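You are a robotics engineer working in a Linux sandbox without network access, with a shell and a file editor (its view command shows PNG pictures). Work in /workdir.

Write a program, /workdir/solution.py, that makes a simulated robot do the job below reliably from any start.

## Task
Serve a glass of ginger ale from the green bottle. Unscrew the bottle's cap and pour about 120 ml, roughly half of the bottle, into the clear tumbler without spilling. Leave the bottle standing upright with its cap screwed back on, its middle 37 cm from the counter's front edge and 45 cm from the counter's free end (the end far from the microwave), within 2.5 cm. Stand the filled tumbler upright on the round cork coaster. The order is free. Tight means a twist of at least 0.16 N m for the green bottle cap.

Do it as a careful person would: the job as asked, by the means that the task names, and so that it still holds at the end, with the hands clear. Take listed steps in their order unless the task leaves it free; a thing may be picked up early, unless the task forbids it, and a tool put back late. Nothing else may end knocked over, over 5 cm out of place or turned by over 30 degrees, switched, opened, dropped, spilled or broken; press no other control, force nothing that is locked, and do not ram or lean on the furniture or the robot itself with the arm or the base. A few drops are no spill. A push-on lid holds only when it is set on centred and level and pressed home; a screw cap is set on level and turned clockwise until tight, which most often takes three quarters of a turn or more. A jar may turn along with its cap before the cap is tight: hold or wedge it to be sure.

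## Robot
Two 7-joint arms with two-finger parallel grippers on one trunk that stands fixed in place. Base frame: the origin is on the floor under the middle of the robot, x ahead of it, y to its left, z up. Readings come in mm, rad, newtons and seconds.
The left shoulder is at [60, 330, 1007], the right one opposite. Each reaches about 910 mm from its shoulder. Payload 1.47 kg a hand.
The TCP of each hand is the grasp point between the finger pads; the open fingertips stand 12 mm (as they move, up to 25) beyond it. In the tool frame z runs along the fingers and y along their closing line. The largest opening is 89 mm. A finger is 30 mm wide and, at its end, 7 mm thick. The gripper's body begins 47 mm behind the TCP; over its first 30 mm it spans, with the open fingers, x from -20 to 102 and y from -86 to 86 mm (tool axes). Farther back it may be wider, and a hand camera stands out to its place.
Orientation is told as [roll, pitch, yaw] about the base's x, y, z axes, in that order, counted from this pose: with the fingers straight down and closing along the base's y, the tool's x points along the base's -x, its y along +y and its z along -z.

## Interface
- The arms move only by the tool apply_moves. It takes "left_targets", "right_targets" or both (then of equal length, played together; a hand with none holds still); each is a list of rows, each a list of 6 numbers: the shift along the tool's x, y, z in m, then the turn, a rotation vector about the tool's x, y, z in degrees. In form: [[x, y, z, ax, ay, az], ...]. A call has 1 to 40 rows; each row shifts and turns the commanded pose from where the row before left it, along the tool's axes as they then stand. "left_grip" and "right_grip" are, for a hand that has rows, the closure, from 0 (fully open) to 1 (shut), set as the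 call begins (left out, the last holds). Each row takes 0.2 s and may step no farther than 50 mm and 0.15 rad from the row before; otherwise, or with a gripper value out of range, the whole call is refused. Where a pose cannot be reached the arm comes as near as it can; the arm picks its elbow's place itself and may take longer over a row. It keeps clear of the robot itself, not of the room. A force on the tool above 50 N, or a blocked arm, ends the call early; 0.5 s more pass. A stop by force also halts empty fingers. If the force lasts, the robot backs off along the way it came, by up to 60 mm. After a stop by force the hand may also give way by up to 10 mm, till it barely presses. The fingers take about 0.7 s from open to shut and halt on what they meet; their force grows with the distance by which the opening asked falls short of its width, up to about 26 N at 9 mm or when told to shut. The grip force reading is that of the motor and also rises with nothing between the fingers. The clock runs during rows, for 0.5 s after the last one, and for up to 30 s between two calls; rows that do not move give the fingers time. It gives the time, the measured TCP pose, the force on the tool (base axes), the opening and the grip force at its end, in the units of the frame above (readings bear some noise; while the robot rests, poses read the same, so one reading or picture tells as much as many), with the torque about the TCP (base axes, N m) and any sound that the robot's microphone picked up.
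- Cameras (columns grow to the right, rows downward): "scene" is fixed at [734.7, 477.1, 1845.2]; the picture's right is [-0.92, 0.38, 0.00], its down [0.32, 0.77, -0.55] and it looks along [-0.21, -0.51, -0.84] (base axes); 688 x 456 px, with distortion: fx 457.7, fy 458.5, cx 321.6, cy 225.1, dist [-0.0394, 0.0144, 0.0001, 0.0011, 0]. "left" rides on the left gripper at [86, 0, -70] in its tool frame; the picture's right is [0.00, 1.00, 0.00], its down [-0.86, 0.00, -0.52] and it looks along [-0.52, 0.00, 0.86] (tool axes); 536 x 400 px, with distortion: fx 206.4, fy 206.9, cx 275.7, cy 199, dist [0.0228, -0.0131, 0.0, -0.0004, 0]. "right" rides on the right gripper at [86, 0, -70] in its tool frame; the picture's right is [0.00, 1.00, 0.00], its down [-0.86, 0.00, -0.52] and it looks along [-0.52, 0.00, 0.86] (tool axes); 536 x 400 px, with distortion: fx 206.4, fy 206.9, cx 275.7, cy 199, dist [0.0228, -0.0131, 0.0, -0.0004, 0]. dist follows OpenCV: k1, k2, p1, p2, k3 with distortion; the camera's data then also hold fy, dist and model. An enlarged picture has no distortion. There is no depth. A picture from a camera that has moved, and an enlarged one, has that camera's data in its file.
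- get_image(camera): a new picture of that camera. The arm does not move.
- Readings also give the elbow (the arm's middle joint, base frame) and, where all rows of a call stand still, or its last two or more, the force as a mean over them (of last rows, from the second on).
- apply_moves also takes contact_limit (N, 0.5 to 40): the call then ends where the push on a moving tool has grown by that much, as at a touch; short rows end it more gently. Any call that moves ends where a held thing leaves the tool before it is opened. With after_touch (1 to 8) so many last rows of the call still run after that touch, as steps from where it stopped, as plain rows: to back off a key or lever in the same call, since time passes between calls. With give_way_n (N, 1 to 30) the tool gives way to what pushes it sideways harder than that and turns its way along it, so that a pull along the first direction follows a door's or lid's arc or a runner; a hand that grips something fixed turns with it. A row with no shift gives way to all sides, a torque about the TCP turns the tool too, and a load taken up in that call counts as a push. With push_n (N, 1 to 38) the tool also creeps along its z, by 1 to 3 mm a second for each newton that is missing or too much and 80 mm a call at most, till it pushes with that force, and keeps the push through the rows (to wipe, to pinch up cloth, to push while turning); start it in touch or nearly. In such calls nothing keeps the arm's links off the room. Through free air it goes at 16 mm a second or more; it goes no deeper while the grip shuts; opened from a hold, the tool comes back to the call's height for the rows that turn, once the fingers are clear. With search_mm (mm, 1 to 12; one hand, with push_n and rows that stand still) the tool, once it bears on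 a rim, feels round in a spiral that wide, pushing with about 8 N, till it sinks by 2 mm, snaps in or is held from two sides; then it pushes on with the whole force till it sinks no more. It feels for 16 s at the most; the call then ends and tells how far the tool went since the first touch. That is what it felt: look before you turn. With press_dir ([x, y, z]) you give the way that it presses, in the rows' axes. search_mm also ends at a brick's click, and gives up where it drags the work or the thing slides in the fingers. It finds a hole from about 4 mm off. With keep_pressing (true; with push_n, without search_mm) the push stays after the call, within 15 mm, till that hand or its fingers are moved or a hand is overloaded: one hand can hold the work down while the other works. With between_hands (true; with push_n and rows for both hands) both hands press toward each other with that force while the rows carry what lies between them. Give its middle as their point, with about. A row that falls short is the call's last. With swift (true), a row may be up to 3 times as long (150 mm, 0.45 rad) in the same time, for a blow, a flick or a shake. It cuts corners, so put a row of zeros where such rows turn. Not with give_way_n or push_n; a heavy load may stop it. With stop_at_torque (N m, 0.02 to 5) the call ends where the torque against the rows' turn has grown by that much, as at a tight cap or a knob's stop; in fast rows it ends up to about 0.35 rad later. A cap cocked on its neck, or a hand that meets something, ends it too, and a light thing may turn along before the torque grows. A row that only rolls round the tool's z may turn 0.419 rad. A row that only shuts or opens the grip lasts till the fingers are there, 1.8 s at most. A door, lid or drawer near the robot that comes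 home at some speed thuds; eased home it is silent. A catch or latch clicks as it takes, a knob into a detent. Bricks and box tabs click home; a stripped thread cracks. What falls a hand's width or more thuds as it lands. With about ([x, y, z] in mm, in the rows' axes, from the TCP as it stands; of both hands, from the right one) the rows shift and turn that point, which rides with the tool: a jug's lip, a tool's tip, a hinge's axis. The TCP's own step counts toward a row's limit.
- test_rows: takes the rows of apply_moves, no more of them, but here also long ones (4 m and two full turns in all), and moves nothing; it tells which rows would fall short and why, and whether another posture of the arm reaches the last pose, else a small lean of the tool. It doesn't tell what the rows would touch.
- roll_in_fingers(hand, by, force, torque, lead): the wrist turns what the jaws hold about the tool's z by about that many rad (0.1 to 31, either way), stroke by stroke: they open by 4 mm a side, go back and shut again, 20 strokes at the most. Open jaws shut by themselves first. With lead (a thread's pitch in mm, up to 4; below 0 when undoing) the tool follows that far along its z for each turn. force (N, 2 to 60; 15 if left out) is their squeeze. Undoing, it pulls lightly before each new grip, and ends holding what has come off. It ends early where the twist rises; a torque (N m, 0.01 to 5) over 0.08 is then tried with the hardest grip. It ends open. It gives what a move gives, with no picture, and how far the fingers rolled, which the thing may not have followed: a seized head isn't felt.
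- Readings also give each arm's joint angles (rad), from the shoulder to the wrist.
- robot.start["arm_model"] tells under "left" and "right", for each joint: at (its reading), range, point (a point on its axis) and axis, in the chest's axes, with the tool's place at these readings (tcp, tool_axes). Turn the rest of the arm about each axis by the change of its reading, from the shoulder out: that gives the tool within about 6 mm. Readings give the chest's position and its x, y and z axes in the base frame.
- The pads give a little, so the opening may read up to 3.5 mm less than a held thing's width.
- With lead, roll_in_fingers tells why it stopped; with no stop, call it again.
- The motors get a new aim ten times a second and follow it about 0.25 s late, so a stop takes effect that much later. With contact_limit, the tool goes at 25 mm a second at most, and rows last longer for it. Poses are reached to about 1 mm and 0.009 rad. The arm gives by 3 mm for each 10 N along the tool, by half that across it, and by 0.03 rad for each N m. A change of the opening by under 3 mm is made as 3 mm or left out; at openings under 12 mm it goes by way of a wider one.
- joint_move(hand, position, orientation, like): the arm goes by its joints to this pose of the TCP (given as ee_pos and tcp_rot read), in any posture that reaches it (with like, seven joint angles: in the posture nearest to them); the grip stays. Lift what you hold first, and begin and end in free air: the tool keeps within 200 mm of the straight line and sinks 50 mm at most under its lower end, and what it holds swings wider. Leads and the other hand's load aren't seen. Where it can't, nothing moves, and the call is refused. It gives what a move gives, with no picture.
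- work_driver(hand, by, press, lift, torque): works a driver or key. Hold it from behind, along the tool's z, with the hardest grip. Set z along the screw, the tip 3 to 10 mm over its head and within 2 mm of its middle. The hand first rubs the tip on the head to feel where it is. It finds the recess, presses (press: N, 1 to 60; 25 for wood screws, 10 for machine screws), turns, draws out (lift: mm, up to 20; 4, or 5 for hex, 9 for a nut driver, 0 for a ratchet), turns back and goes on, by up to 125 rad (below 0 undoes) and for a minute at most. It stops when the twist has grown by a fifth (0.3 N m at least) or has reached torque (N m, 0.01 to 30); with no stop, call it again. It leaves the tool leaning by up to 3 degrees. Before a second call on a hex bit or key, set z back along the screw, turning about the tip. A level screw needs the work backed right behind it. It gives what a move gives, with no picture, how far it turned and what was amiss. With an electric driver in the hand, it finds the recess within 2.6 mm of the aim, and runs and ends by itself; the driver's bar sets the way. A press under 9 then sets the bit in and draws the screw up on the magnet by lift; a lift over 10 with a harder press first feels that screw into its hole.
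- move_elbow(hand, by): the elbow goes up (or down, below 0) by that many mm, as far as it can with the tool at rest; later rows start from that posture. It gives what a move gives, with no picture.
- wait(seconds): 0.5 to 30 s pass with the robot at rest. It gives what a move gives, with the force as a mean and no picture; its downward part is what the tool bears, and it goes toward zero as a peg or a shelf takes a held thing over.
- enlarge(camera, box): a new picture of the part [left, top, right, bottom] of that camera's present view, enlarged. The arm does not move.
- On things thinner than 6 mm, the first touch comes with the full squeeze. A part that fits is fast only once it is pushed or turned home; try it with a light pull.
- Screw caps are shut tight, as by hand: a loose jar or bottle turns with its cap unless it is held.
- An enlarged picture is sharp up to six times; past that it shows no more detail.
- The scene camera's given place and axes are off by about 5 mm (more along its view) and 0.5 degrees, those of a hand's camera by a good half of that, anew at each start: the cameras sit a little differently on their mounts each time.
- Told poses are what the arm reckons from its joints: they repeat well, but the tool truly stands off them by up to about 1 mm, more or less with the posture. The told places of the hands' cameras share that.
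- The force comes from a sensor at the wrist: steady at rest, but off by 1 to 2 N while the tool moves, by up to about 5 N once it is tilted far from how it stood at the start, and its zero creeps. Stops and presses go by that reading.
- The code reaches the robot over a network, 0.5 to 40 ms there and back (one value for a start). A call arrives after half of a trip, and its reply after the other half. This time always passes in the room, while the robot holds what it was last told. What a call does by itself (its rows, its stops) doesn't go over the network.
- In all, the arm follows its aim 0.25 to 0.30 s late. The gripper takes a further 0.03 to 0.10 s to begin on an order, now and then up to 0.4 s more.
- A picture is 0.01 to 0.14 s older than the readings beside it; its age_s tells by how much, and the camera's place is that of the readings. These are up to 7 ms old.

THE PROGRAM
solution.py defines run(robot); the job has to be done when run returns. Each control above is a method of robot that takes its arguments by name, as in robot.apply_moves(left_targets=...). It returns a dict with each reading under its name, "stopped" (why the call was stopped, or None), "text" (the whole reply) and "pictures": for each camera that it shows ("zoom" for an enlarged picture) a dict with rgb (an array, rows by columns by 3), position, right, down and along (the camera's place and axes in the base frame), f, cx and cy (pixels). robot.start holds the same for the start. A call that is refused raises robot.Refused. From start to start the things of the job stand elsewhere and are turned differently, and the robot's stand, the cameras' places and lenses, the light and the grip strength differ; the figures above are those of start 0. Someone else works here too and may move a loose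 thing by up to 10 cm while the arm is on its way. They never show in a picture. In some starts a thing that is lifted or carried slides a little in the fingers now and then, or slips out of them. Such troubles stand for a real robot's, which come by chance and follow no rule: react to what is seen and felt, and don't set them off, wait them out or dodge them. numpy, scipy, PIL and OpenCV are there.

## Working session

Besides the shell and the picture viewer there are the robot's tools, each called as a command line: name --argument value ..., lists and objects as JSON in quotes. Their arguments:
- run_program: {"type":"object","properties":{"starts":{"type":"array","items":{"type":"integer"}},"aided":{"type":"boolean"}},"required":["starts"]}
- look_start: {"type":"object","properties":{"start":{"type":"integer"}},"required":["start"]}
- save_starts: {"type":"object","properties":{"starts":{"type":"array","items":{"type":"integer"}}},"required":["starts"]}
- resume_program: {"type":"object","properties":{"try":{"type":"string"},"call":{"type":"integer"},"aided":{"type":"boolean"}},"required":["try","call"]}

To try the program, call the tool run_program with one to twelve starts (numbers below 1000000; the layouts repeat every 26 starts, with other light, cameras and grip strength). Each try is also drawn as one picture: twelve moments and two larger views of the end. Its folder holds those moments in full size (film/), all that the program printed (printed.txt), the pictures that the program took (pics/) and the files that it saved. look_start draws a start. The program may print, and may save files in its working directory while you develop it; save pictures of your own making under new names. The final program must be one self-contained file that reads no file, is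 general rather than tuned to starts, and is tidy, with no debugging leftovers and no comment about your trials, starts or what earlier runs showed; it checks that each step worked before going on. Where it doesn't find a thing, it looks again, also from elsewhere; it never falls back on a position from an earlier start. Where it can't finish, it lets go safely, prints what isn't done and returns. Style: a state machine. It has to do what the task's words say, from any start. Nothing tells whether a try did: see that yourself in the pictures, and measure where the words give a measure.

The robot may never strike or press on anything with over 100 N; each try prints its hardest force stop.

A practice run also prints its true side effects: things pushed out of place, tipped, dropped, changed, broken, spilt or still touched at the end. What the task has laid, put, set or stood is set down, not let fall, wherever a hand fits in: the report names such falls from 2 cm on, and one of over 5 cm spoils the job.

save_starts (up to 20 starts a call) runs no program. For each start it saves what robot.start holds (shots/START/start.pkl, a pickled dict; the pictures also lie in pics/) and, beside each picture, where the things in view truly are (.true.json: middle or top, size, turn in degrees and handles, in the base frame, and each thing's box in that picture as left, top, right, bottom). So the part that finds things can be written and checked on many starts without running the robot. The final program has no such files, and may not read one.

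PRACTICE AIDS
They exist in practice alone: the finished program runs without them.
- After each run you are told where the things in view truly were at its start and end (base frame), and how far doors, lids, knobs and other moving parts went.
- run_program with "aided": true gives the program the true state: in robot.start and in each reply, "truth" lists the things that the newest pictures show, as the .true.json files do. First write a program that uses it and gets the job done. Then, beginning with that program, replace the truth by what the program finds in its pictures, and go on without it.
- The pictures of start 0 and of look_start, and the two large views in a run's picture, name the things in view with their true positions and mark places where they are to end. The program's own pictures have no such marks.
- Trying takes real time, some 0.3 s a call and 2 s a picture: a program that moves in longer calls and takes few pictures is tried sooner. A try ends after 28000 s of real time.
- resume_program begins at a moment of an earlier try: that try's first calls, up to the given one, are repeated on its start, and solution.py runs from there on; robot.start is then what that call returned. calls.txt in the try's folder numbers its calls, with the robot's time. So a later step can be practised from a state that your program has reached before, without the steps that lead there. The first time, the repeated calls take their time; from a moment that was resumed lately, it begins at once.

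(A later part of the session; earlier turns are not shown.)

View /workdir/my/a.png

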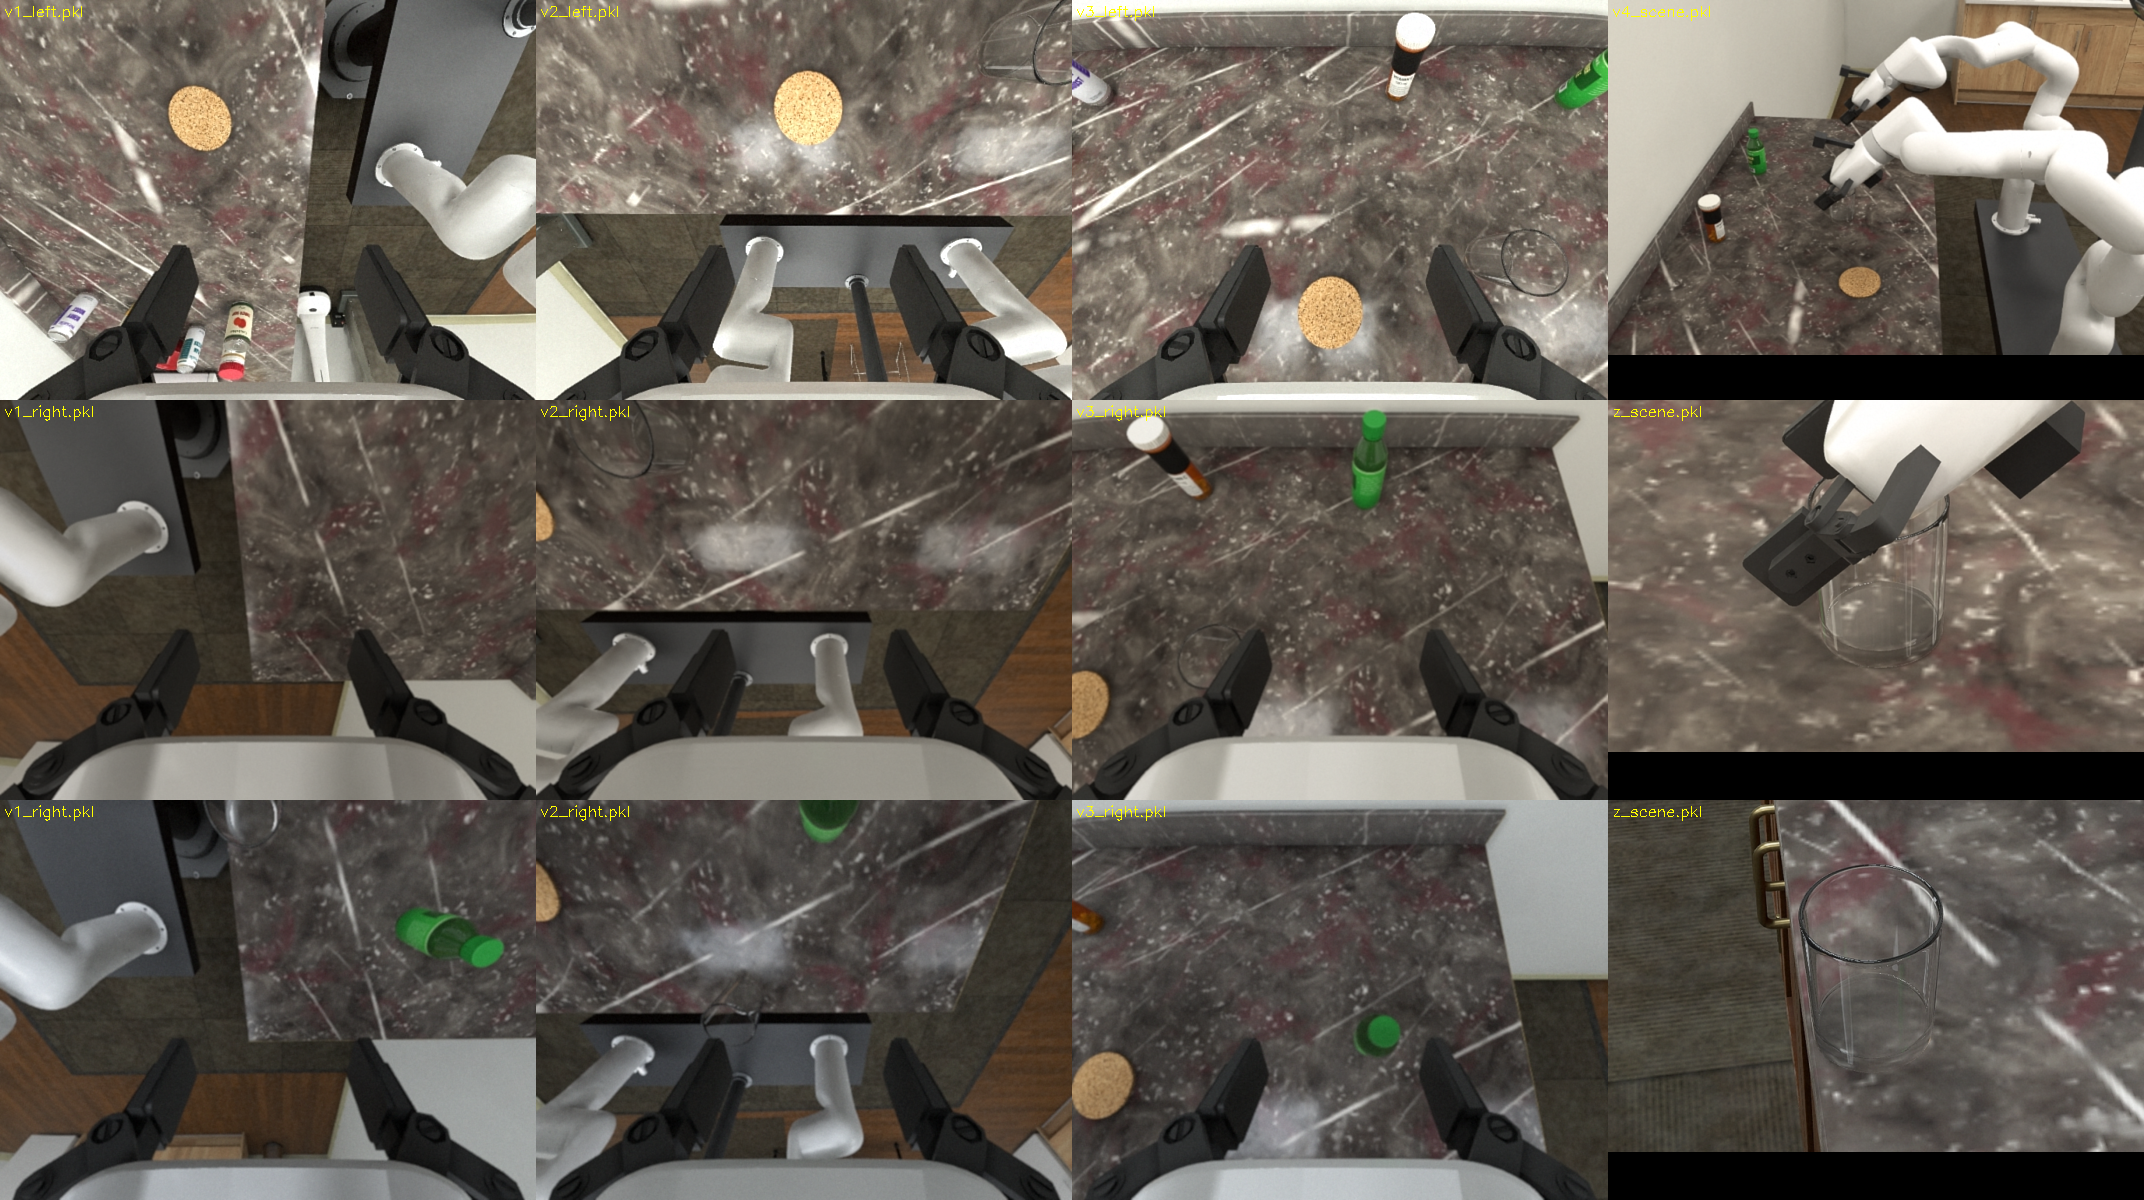

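```bash
cd /workdir; ls; ls dev dev/src; cat dev/load.py; cat dev/t_cal.py; cat dev/src/a_head.py
```

```text
__pycache__
dev
my
pics
runs
shots
solution.py
start0
dev:
e1.py
e2.py
e3.py
e4.py
fitik.py
hand.py
lib0.py
load.py
mk.sh
prof.py
sheet.py
src
t_cal.py
ws.py

dev/src:
a_head.py
b_vision.py
import glob,pickle,json,os,sys,numpy as np
def build(parts):
    src=''.join(open(f).read() for f in sorted(glob.glob('/workdir/dev/src/*.py')) if os.path.basename(f)[0] in parts)
    open('/tmp/built.py','w').write(src); g={'__name__':'built'}; exec(compile(src,'/tmp/built.py','exec'),g); return g
np.set_printoptions(precision=2,suppress=True,linewidth=170)
def truth(s):
    T={}
    for c in ['scene','left','right']:
        for t in json.load(open(f'/workdir/shots/{s%26}/pics/000_{c}.true.json'))['things']: T.setdefault(t['name'],t)
    c=T['counter top']['top']
    return dict(bottle=np.array(T['green bottle']['centre'][:2]),tumbler=np.array(T['tumbler']['centre'][:2]),coaster=np.array(T['coaster']['centre'][:2]),corner=np.array([c[0]-355,c[1]-670]))
from load import *
globals().update(build('ab'))
from sheet import sheet
def from_rpy(r): return Rotation.from_euler('xyz', r).as_matrix() @ FINGERS_DOWN
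def mkview(cam,pic,state,mounts):
    solids=[]
    for h in HANDS:
        p=np.array(state[h+'_ee_pos']); R=from_rpy(state[h+'_tcp_rot'])
        for lo,hi in hand_boxes(state[h+'_width']):
            g=np.stack(np.meshgrid(*[np.linspace(a-2,b+2,4) for a,b in zip(lo,hi)]),-1).reshape(-1,3)
            solids.append(p+g@R.T)
    return View(cam,pic,mounts[cam],solids)
def survey(d):
    st=pickle.load(open(d+'/start.pkl','rb')); mounts={n:np.zeros(6) for n in ['left','right','scene']}
    V=[mkview(c,st['pictures'][c],st,mounts) for c in mounts]
    for k in (1,2,3):
        for h in HANDS:
            p=pickle.load(open(f'{d}/v{k}_{h}.pkl','rb')); V.append(mkview(h,p,p['state'],mounts))
    return V,mounts
if __name__=='__main__':
  for s in [3,5,10,12,21,16]:
    V,mounts=survey(f'../runs/007_start{s}')
    t=time.time(); z=calibrate(V,mounts)
    print(s,round(z,2),{n:np.r_[m[:3],np.degrees(m[3:])].round(2).tolist() for n,m in mounts.items()},round(time.time()-t,2))
    if s==5:
        grid=plan_grid(SURVEY_LOW,SURVEY_HIGH,2.,z); ims=[]
        for v in V:
            im,seen=v.sample(v.rgb,grid); im[~seen]//=4; ims.append(im[:,:,::-1].copy())
        sheet(ims,'../my/a.png',3,680,360)
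"""Serve a glass of ginger ale: a state machine for a robot with two arms.

The tumbler is stood on the coaster.  One hand holds the bottle from the side while the other
takes the cap off and keeps it.  The pour is weighed at the wrist, the cap is screwed back on,
and the bottle is left at its place.  Lengths are in mm, in the robot's base frame.
"""
import itertools
import time
import warnings

import cv2
import numpy as np
from scipy import ndimage
from scipy.optimize import least_squares
from scipy.spatial.transform import Rotation

# What the task asks for.
PORTION_ML = 120.0
PLACE_FROM_FRONT, PLACE_FROM_END = 370.0, 450.0
TIGHT_NM = 0.16

# The things.  Heights count from a thing's foot, outlines are (height, radius).
COUNTER_HEIGHT, COUNTER_DEPTH = 925.0, 680.0
BOTTLE_OUTLINE = np.array([(0, 25), (5, 27), (87, 27), (100, 26), (110, 23), (120, 17.5),
                           (129, 12.5), (133, 14.5), (137, 14.5), (137.5, 12.3), (149, 12.3)])
BOTTLE_R, MOUTH_H, MOUTH_R = 27.0, 149.0, 12.3
RING_LOW, RING_TOP, RING_R = 133.0, 137.0, 14.5
CAP_R, CAP_H, CAP_TOP = 15.0, 15.0, 152.3
TUMBLER_R, TUMBLER_H, RIM_R = 40.0, 92.0, 38.3
COASTER_R, COASTER_H = 50.0, 6.0

HANDS = ("left", "right")
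OTHER = {"left": "right", "right": "left"}
SIDE = {"left": 1.0, "right": -1.0}
OPENING = 88.8
UP = np.array([0.0, 0.0, 1.0])
FINGERS_DOWN = np.diag([-1.0, 1.0, -1.0])


class Trouble(Exception):
    """A step has not worked."""


# ---------------------------------------------------------------------------- geometry

def turn(vector):
    """Rotation matrix of a rotation vector (or of a stack of them)."""
    return Rotation.from_rotvec(np.asarray(vector, float)).as_matrix()


def turn_of(matrix):
    """Rotation vector of a rotation matrix (or of a stack of them)."""
    return Rotation.from_matrix(matrix).as_rotvec()


def norm(vector):
    return np.linalg.norm(vector, axis=-1)


def heading(degrees):
    angle = np.radians(degrees)
    return np.stack([np.cos(angle), np.sin(angle), np.zeros_like(angle)], -1)


def at(xy, z):
    return np.array([xy[0], xy[1], z], float)


def aim(yaw, pitch):
    """Tool axes with the fingers along yaw, pitch degrees under level, and the camera on top."""
    ahead, pitch = heading(float(yaw)), np.radians(pitch)
    z = ahead * np.cos(pitch) - UP * np.sin(pitch)
    x = ahead * np.sin(pitch) + UP * np.cos(pitch)
    return np.column_stack([x, np.cross(z, x), z])


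def circle(radius, count=48):
    return radius * heading(np.arange(count) * 360.0 / count)


def corners(low, high):
    return np.array(list(itertools.product(*zip(low, high))), float)


def fingertip(width):
    """How far the fingertips stand beyond the TCP at this opening."""
    return np.sqrt(55.0 ** 2 - (35.5 - (OPENING - width) / 2) ** 2) - 30.0


def hand_boxes(width):
    """Boxes in tool axes that hold the gripper at this opening, without its camera."""
    half, tip = width / 2, fingertip(width)
    boxes = [((-22, -52, -90), (22, 52, -47)), ((-34, -52, -150), (34, 52, -90)),
             ((-55, -22, -122), (-30, 22, -83))]
    for s in (-1, 1):
        boxes.append(((-16, s * half, tip - 45), (16, s * (half + 13), tip)))
        boxes.append(((-16, s * half, tip - 80), (16, s * (half + 42), tip - 45)))
    return [(np.minimum(a, b), np.maximum(a, b)) for a, b in boxes]
```

```bash
cd /workdir; cat dev/src/b_vision.py; cat dev/lib0.py; cat dev/mk.sh; cat dev/sheet.py
```

```text
# ---------------------------------------------------------------------------- vision

class View:
    """A picture with its camera.  `mount` corrects the told place: 3 shifts, 3 turns."""

    def __init__(self, camera, picture, mount, solids=()):
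        self.camera, self.mount = camera, mount
        self.rgb = np.asarray(picture["rgb"], np.uint8)
        self.focal = np.array([picture["f"], picture.get("fy") or picture["f"]])
        self.middle = np.array([picture["cx"], picture["cy"]])
        self.dist = np.array(picture["dist"] if picture.get("dist") is not None else [0.0] * 5)
        self.told_place = np.array(picture["position"], float)
        axes = np.column_stack([picture["right"], picture["down"], picture["along"]])
        self.told_axes = Rotation.from_matrix(axes).as_matrix()
        self.clear = np.ones(self.rgb.shape[:2], np.uint8)
        for solid in solids:
            self._hide(solid)

    def _hide(self, solid):
        solid = solid[self.depth(solid) > 8]
        if len(solid) > 2:
            hull = cv2.convexHull(np.clip(self.project(solid), -9999, 9999).astype(np.int32))
            cv2.fillConvexPoly(self.clear, hull, 0)

    def pose(self, mount=None):
        mount = self.mount if mount is None else mount
        return self.told_place + self.told_axes @ mount[:3], self.told_axes @ turn(mount[3:])

    def depth(self, points):
        place, axes = self.pose()
        return (points - place) @ axes[:, 2]

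    def project(self, points):
        place, axes = self.pose()
        local = (points - place) @ axes
        z = np.maximum(local[..., 2], 1e-3)
        x, y = local[..., 0] / z, local[..., 1] / z
        k1, k2, p1, p2, k3 = self.dist
        r2 = np.minimum(x * x + y * y, 3.0)
        gain = 1 + r2 * (k1 + r2 * (k2 + r2 * k3))
        bent = np.stack([x * gain + 2 * p1 * x * y + p2 * (r2 + 2 * x * x),
                         y * gain + 2 * p2 * x * y + p1 * (r2 + 2 * y * y)], -1)
        return np.where(local[..., 2:] > 1, bent * self.focal + self.middle, -1e4)

    def rays(self, points):
        """Directions in the camera's own axes toward points."""
        place, axes = self.pose()
        return (points - place) @ axes

    def sample(self, image, points):
        """The image's values where the points show, and whether they are in clear view."""
        pixels = np.clip(self.project(points), -1e4, 1e4).astype(np.float32)
        grid = pixels.reshape(-1, pixels.shape[-2], 2)
        values = cv2.remap(image, grid, None, cv2.INTER_LINEAR, borderMode=cv2.BORDER_REPLICATE)
        seen = cv2.remap(self.clear, grid, None, cv2.INTER_NEAREST)
        shape = pixels.shape[:-1]
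        return values.reshape(shape + image.shape[2:]), seen.reshape(shape) > 0

    def pixel_mm(self, point):
        return self.depth(point) / self.focal[0]

    def grey(self):
        return np.log(self.rgb.astype(np.float32).mean(2) + 12)

    def greenness(self):
        r, g, b = np.moveaxis(self.rgb.astype(np.float32), 2, 0)
        return (g - (r + b) / 2) / (g + 20)

    def corkness(self):
        r, g, b = np.moveaxis(cv2.blur(self.rgb.astype(np.float32), (3, 3)), 2, 0)
        return np.minimum(2 * (g - b), 3 * (r - g) + 0.5 * (r - b)) / (r + 40)


def plan_grid(low, high, step, z):
    """Points of a level grid: x grows with the row, y with the column."""
    x, y = np.meshgrid(np.arange(low[0], high[0], step), np.arange(low[1], high[1], step),
                       indexing="ij")
    return np.stack([x, y, np.full_like(x, z)], -1).astype(np.float32)


def blur(image, sigma):
    return cv2.GaussianBlur(image, (0, 0), sigma)


def peak_offset(a, b, c):
    """Where the parabola through three values at -1, 0 and 1 has its top."""
    return 0.5 * (a - c) / min(a - 2 * b + c, -1e-9)


SURVEY_LOW, SURVEY_HIGH = np.array([200.0, -950.0]), np.array([1100.0, 750.0])


def texture_maps(views, z, step):
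    """The views laid flat on the level z, with only their fine texture left."""
    grid = plan_grid(SURVEY_LOW, SURVEY_HIGH, step, z)
    maps = []
    for view in views:
        flat, seen = view.sample(blur(view.grey(), 0.6), grid)
        maps.append((blur(flat, 1.6 / step) - blur(flat, 9.0 / step), seen))
    return grid, maps


def calibrate(views, mounts):
    """Fits the cameras' mounts and the counter's height so that its texture agrees in all views."""
    step, half, reach, level = 2.0, 14, 10, COUNTER_HEIGHT
    names = sorted(mounts)
    prior = np.concatenate([[3.5] * 3 + [0.006] * 3 if n == "scene" else [2.0] * 3 + [0.0035] * 3
                            for n in names] + [[4.0]])
    grid, maps = texture_maps(views, level, step)
    edge = half + reach
    whole = [ndimage.minimum_filter(seen, 2 * half + 9, mode="constant") for _, seen in maps]
    ends = [[] for _ in views]
    count = 0
    for a, b in itertools.combinations(range(len(views)), 2):
        for i, j in np.argwhere((whole[a] & whole[b])[edge:-edge:26, edge:-edge:26]) * 26 + edge:
            fit = cv2.matchTemplate(maps[b][0][i - edge:i + edge + 1, j - edge:j + edge + 1],
                                    maps[a][0][i - half:i + half + 1, j - half:j + half + 1],
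                                    cv2.TM_CCOEFF_NORMED)
            _, best, _, (v, u) = cv2.minMaxLoc(fit)
            if best > 0.7 and 0 < min(u, v) and max(u, v) < 2 * reach:
                shift = np.array([u - reach + peak_offset(*fit[u - 1:u + 2, v]),
                                  v - reach + peak_offset(*fit[u, v - 1:v + 2]), 0.0])
                ends[a].append((count, 1, *grid[i, j]))
                ends[b].append((count, -1, *(grid[i, j] + step * shift)))
                count += 1
    if count < 60:
        raise Trouble("the counter's top does not show well enough in the pictures")
    sights = [(view, e[:, 0].astype(int), e[:, 1:2], view.rays(e[:, 2:]))
              for view, e in zip(views, map(np.array, ends)) if len(e)]

    def misfit(scaled):
        x = scaled * prior
        gaps = np.zeros((count, 2))
        for view, index, sign, rays in sights:
            k = 6 * names.index(view.camera)
            place, axes = view.pose(x[k:k + 6])
            along = rays @ axes.T
            gaps[index] += sign * (place + along * (level + x[-1] - place[2]) / along[:, 2:])[:, :2]
        gaps /= (1 + (gaps ** 2).sum(1, keepdims=True) / 1.5 ** 2) ** 0.25
        return np.concatenate([gaps.ravel() / 2.5, scaled])

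    found = least_squares(misfit, np.zeros(len(prior)), max_nfev=12).x * prior
    for k, name in enumerate(names):
        mounts[name][:] = found[6 * k:6 * k + 6]
    return level + found[-1]

import numpy as np, cv2, pickle, json, time
from scipy.spatial.transform import Rotation as Rot
np.set_printoptions(precision=3, suppress=True, linewidth=160)
R0 = np.diag([-1.0, 1.0, -1.0])
UP = np.array([0, 0, 1.0])
def rotv(v): return Rot.from_rotvec(np.asarray(v, float)).as_matrix()
def logr(R): return Rot.from_matrix(R).as_rotvec()
def from_rpy(r): return Rot.from_euler('xyz', r).as_matrix() @ R0
def to_rpy(R):
    import warnings
    with warnings.catch_warnings():
        warnings.simplefilter('ignore')
        return Rot.from_matrix(R @ R0).as_euler('xyz')
def side_R(yaw, pitch):
    """fingers point along yaw, pitch below level, camera up (degrees)"""
    y, p = np.radians([yaw, pitch])
    f = np.array([np.cos(y), np.sin(y), 0])
    z = f*np.cos(p) - UP*np.sin(p)
    x = f*np.sin(p) + UP*np.cos(p)
    return np.column_stack([x, np.cross(z, x), z])
class Kin:
    def __init__(s, m, chest):
        s.at = np.array(m['at']); s.rng = np.array(m['range'])
        s.pt = np.array(m['point']) + chest
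        s.ax = np.array(m['axis']); s.ax /= np.linalg.norm(s.ax, axis=1)[:, None]
        s.tcp = np.array(m['tcp']) + chest
        s.R = Rot.from_matrix(np.array(m['tool_axes']).T).as_matrix()
    def fk(s, q):
        R = np.eye(3); t = np.zeros(3); P = []; A = []
        for i in range(7):
            P.append(R @ s.pt[i] + t); A.append(R @ s.ax[i])
            a = s.ax[i]; d = q[i]-s.at[i]
            K = np.array([[0,-a[2],a[1]],[a[2],0,-a[0]],[-a[1],a[0],0]])
            Q = np.eye(3) + np.sin(d)*K + (1-np.cos(d))*K@K
            t = t + R @ (s.pt[i] - Q @ s.pt[i]); R = R @ Q
        return R @ s.tcp + t, R @ s.R, np.array(P), np.array(A)
    def ik(s, p, R, q0, it=60, margin=0.05):
        q = np.array(q0, float)
        for _ in range(it):
            pp, RR, P, A = s.fk(q)
            e = np.r_[(p-pp)/300, logr(R @ RR.T)]
            if np.abs(e).max() < 1e-3: return q
            J = np.vstack([np.cross(A, pp-P).T/300, A.T])
            dq = J.T @ np.linalg.solve(J@J.T + 1e-3*np.eye(6), e)
            dq *= min(1, 0.4/np.abs(dq).max())
            q = np.clip(q+dq, s.rng[:,0]+margin, s.rng[:,1]-margin)
        return None
class Bot:
    def __init__(s, robot):
        s.r = robot; s.last = robot.start; s.n = 0; s.truth = {}
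        s.note(robot.start)
    def note(s, rep):
        if 'left_ee_pos' in rep: s.last = rep
        for t in rep.get('truth', []) or []:
            s.truth[t['name']] = t
        return rep
    def pose(s, h): return np.array(s.last[h+'_ee_pos'], float), from_rpy(s.last[h+'_tcp_rot'])
    def q(s, h): return np.array(s.last[h+'_joint angles'])
    def rows(s, h, way, step=30, turn=0.1):
        p, R = s.pose(h); out = []
        for p1, R1 in way:
            p1 = np.array(p1, float)
            w = logr(R.T @ R1)
            n = max(1, int(np.ceil(max(np.linalg.norm(p1-p)/step, np.linalg.norm(w)/turn))))
            for i in range(n):
                Ri = R @ rotv(w*i/n)
                out.append([float(v) for v in np.r_[Ri.T @ (p1-p)/n/1000, np.degrees(w/n)]])
            p, R = p1, R1
        return out
    def move(s, h, p, R=None, step=30, turn=0.1, grip=None, **kw):
        if R is None: R = s.pose(h)[1]
        return s.path(h, [(p, R)], step, turn, grip, **kw)
    def path(s, h, way, step=30, turn=0.1, grip=None, **kw):
        rows = s.rows(h, way, step, turn)
        if grip is not None: kw[h+'_grip'] = grip
        for i in range(0, len(rows), 40):
            rep = s.note(s.r.apply_moves(**{h+'_targets': rows[i:i+40]}, **kw))
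            if rep['stopped']: break
        pp, RR = s.pose(h)
        print('move', h, 'to', np.array(way[-1][0]), 'err', pp-way[-1][0], np.degrees(logr(RR @ way[-1][1].T)), 'q', s.q(h), 'F', rep[h+'_ft_force'], rep[h+'_ft_torque'], 'w', rep[h+'_width'], 'stop', rep['stopped'], 't', rep['clock'])
        return rep
    def grip(s, h, g, n=1):
        rep = s.note(s.r.apply_moves(**{h+'_targets': [[0]*6]*n, h+'_grip': g}))
        print('grip', h, g, rep[h+'_width'], rep[h+'_finger_force'], rep[h+'_ft_force'], rep[h+'_ft_torque'], rep['stopped'], 't', rep['clock'])
        return rep
    def jmove(s, h, p, R, like=None):
        kw = {} if like is None else {'like': [float(v) for v in like]}
        rep = s.note(s.r.joint_move(hand=h, position=[float(v) for v in p], orientation=[float(v) for v in to_rpy(R)], **kw))
        pp, RR = s.pose(h)
        print('jmove', h, 'to', np.array(p), 'err', pp-p, np.degrees(logr(RR @ R.T)), 'q', s.q(h), 'like', like, 'stop', rep['stopped'], 't', rep['clock'])
        return rep
    def save(s, name, pic, rep=None):
        d = dict(pic); d['state'] = {k: v for k, v in s.last.items() if k not in ('pictures', 'text')}
        d['truth'] = dict(s.truth)
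        pickle.dump(d, open(name+'.pkl', 'wb'))
        return pic
    def shot(s, cam, name=None):
        rep = s.note(s.r.get_image(camera=cam))
        pic = rep['pictures'][cam]
        if name: s.save(name, pic)
        return pic
    def zoom(s, cam, box, name=None):
        rep = s.note(s.r.enlarge(camera=cam, box=[int(round(v)) for v in box]))
        pic = rep['pictures']['zoom']
        if name: s.save(name, pic)
        return pic
def project(pic, P):
    d = np.atleast_2d(np.asarray(P, float)) - pic['position']
    z = d @ pic['along']; x = d @ pic['right']/z; y = d @ pic['down']/z
    if pic.get('dist') is not None:
        k1,k2,p1,p2,k3 = pic['dist']; r2 = x*x+y*y; k = 1+k1*r2+k2*r2*r2+k3*r2**3
        x, y = x*k+2*p1*x*y+p2*(r2+2*x*x), y*k+p1*(r2+2*y*y)+2*p2*x*y
    return np.column_stack([pic['f']*x+pic['cx'], pic.get('fy', pic['f'])*y+pic['cy']])
def box_round(pic, P, r):
    c = project(pic, P)[0]; z = (np.asarray(P)-pic['position']) @ pic['along']
    h = r*pic['f']/z
    H, W = pic['rgb'].shape[:2]
    return [max(0,c[0]-h), max(0,c[1]-h), min(W,c[0]+h), min(H,c[1]+h)]
#!/bin/bash
cat "$@" > /workdir/solution.py; python3 -m py_compile /workdir/solution.py && echo ok
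import sys,cv2,numpy as np,pickle
def load(f):
    if f.endswith('.pkl'):
        p=pickle.load(open(f,'rb')); return p['rgb'][:,:,::-1].copy()
    return cv2.imread(f)
def sheet(files,out,cols=3,w=640,h=480,labels=None):
    ims=[]
    for k,f in enumerate(files):
        im=load(f) if isinstance(f,str) else f
        s=min(w/im.shape[1],h/im.shape[0]); im=cv2.resize(im,None,fx=s,fy=s,interpolation=cv2.INTER_AREA if s<1 else cv2.INTER_CUBIC)
        if im.ndim==2: im=cv2.cvtColor(im,cv2.COLOR_GRAY2BGR)
        t=np.zeros((h,w,3),np.uint8); t[:im.shape[0],:im.shape[1]]=im[:h,:w]
        cv2.putText(t,labels[k] if labels else (f.split('/')[-1] if isinstance(f,str) else str(k)),(4,16),0,0.5,(0,255,255),1); ims.append(t)
    while len(ims)%cols: ims.append(np.zeros((h,w,3),np.uint8))
    cv2.imwrite(out,np.vstack([np.hstack(ims[i:i+cols]) for i in range(0,len(ims),cols)]))
if __name__=='__main__':
    sheet(sys.argv[5:],'/workdir/my/'+sys.argv[1],int(sys.argv[2]),int(sys.argv[3]),int(sys.argv[4]))
```

```bash
cd /workdir/dev; sed -i "s/exec(compile(src,'\/tmp\/built.py','exec'),g); return g/exec(compile(src,'\/tmp\/built.py','exec'),g); return {k:v for k,v in g.items() if not k.startswith('__')}/" load.py; python3 t_cal.py; cat e4.py
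```

```text
3 923.33 {'left': [1.04, -0.28, 3.45, -0.12, -0.08, -0.18], 'right': [2.55, 1.54, -5.81, -0.09, 0.05, 0.0], 'scene': [-3.32, 1.6, 4.77, 0.03, -0.45, 0.03]} 1.82
5 925.6 {'left': [0.82, -2.68, 0.24, 0.12, -0.08, 0.02], 'right': [2.17, 5.33, -5.74, 0.22, -0.12, -0.04], 'scene': [-2.09, -4.29, 8.13, -0.45, 0.01, 0.34]} 1.86
10 924.43 {'left': [-1.52, 0.11, -2.56, -0.2, -0.11, 0.09], 'right': [4.05, -0.6, -2.52, -0.05, -0.13, 0.16], 'scene': [-6.35, -2.35, 4.23, -0.4, 0.54, -0.31]} 2.32
12 924.38 {'left': [-0.25, 0.42, -5.05, -0.08, -0.26, 0.28], 'right': [-3.05, -0.51, -5.95, 0.1, -0.01, -0.15], 'scene': [-0.21, -2.33, -13.59, -0.21, -0.14, 0.57]} 1.7
21 922.18 {'left': [2.17, -0.67, 0.16, -0.53, 0.02, 0.05], 'right': [3.22, -0.68, -4.43, 0.15, -0.11, -0.11], 'scene': [5.19, 4.59, 12.0, -0.32, 0.38, -0.01]} 1.91
16 924.14 {'left': [-0.02, -0.18, -3.62, 0.11, -0.11, -0.0], 'right': [1.03, -1.06, -1.81, 0.08, -0.31, 0.09], 'scene': [2.42, -0.54, -0.34, -0.55, -0.08, -0.28]} 2.41

def both(b, rows):
    n = max(len(r) for r in rows.values())
    rep = b.note(b.r.apply_moves(**{h+'_targets': r+[[0]*6]*(n-len(r)) for h, r in rows.items()}))
    print(rep['clock'], rep['stopped'], [l for l in rep['text'].split('\n') if not l.startswith(('left_', 'right_', 'chest', 'clock'))], rep['left_joint angles'], rep['right_joint angles'])
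def run(robot):
    t0 = time.time()
    b = Bot(robot)
    pickle.dump(robot.start, open('start.pkl', 'wb'))
    sg = {'left': 1, 'right': -1}
    views = [((400, 250, 1220), 90, 90), ((480, 220, 1190), 180, 90), ((600, 200, 1170), 180, 45)]
    for k, (p, roll, pitch) in enumerate(views):
        rows = {}
        for h in sg:
            P = np.array(p, float)*[1, sg[h], 1] - [0, 50, 0]
            R = rotv(UP*np.radians(roll*sg[h])) @ R0 if pitch == 90 else side_R(0, pitch)
            p0, Ra = b.pose(h)
            if pitch == 90:
                r = b.rows(h, [(P, Ra)], 48, 0.14)
                w = logr(Ra.T @ R)
                r += [[0, 0, 0, 0, 0, float(np.degrees(w[2])/4)]]*4
            else:
                r = b.rows(h, [(P, R)], 48, 0.14)
            rows[h] = r
        both(b, rows)
        for h in sg: b.shot(h, 'v%d_%s' % (k+1, h))
    pic = b.shot('scene', 'v4_scene')
    G = np.array(b.truth['tumbler']['centre'])
    b.zoom('scene', box_round(pic, G, 100), 'z_scene')
    rep = robot.test_rows(left_targets=[[0]*6]); print(rep)
    print('real', time.time()-t0, time.time())
```

View /workdir/my/a.png

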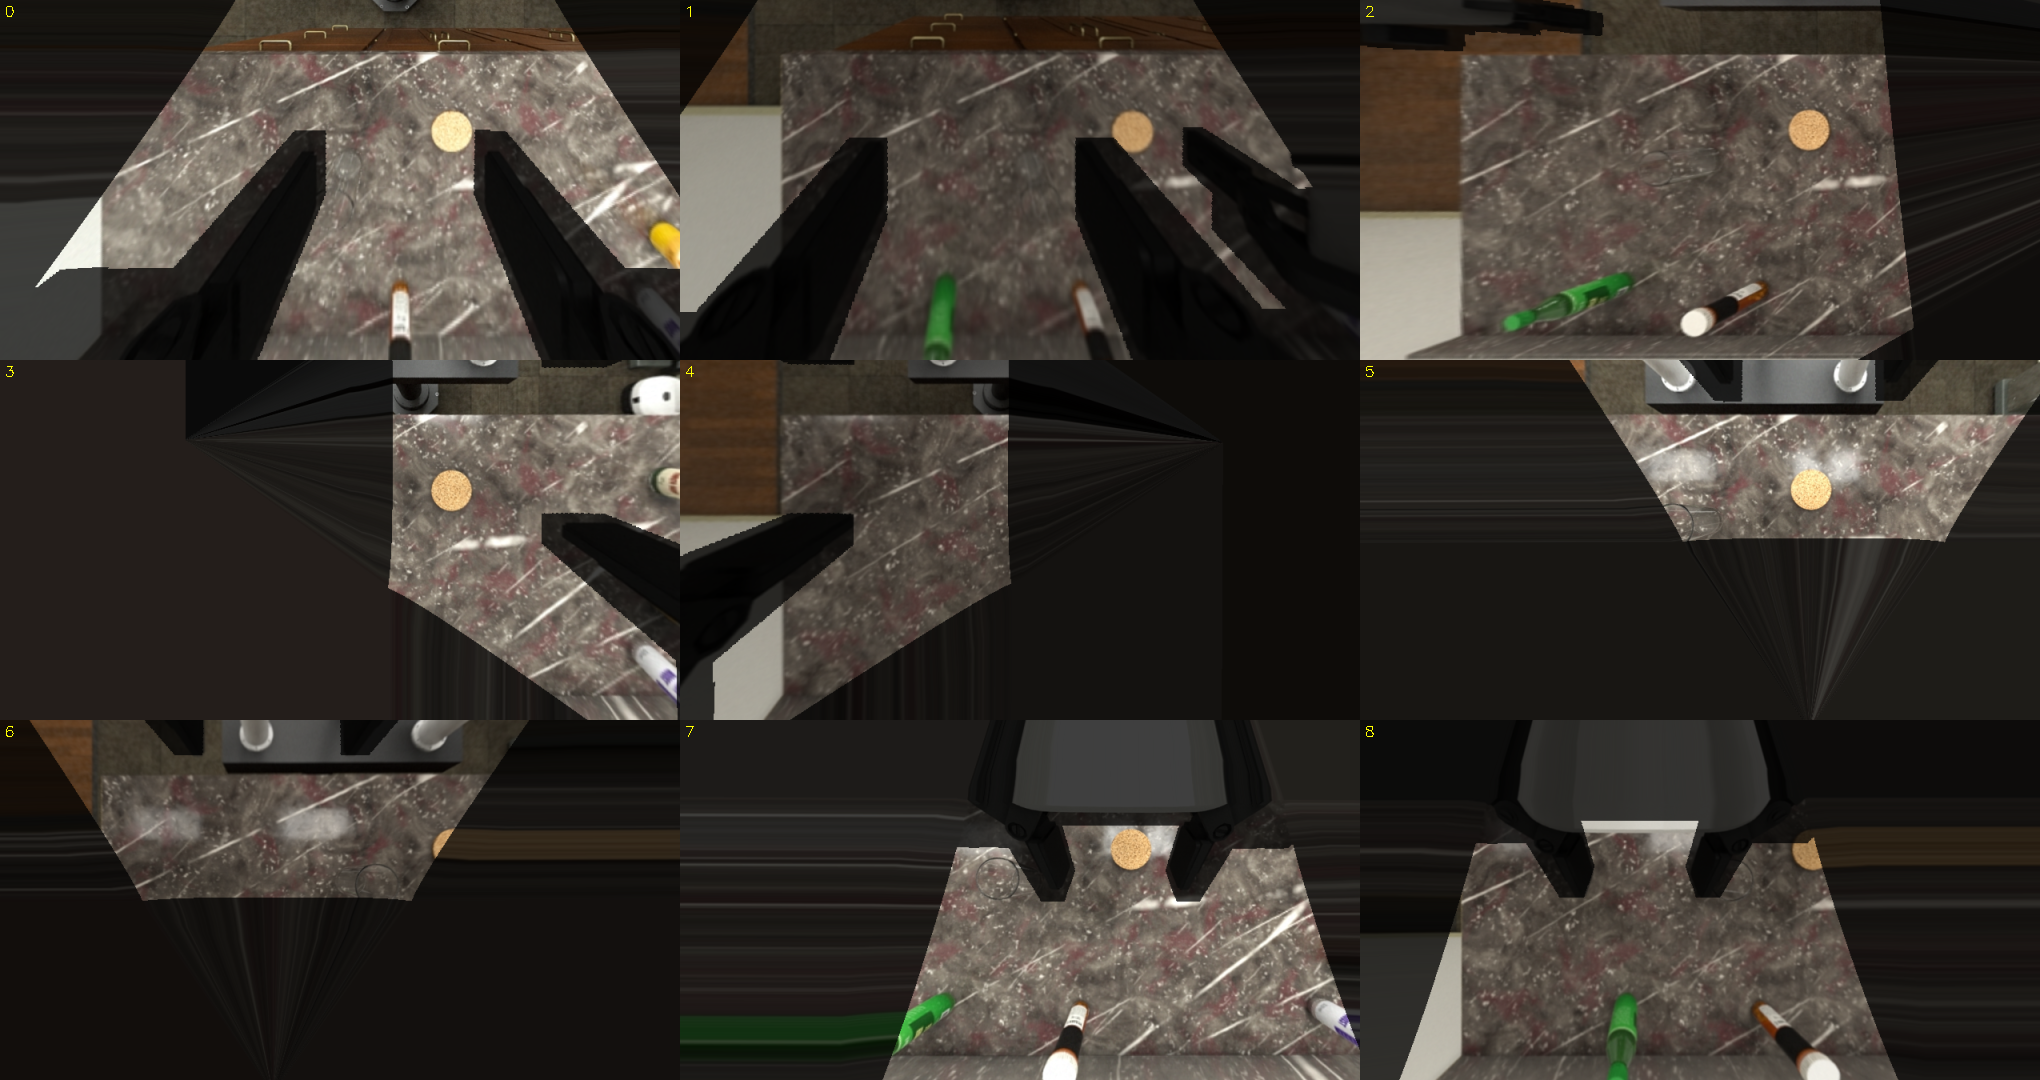

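```bash
cd /workdir/dev; ls ../runs/00[456]_start0/*.pkl | xargs -n1 basename | tr '\n' ' '; python3 sheet.py a.png 3 600 448 ../runs/004_start0/r_pre.pkl ../runs/004_start0/r_held.pkl ../runs/005_start0/l_cap0.pkl ../runs/005_start0/l_cap4.pkl ../runs/005_start0/r_cap4.pkl ../runs/006_start0/r_back.pkl ../runs/006_start0/l_back.pkl ../runs/006_start0/r_on.pkl ../runs/006_start0/r_p45.pkl
```

```text
l_above.pkl l_station.pkl r_held.pkl r_pre.pkl s_pre.pkl s_station.pkl z_hand.pkl z_hand2.pkl z_left_g.pkl z_left_g2.pkl z_left_station.pkl z_scene_b.pkl z_scene_g.pkl l_cap0.pkl l_cap1.pkl l_cap2.pkl l_cap3.pkl l_cap4.pkl r_cap0.pkl r_cap1.pkl r_cap2.pkl r_cap3_0.pkl r_cap3_1.pkl r_cap4.pkl l_back.pkl l_end.pkl l_endz.pkl l_p45.pkl r_back.pkl r_on.pkl r_on2.pkl r_p45.pkl r_p50.pkl r_p55.pkl r_p60.pkl r_p65.pkl r_p70.pkl r_p75.pkl r_p78.pkl s_end.pkl s_p65.pkl s_p75.pkl s_p78.pkl 
```

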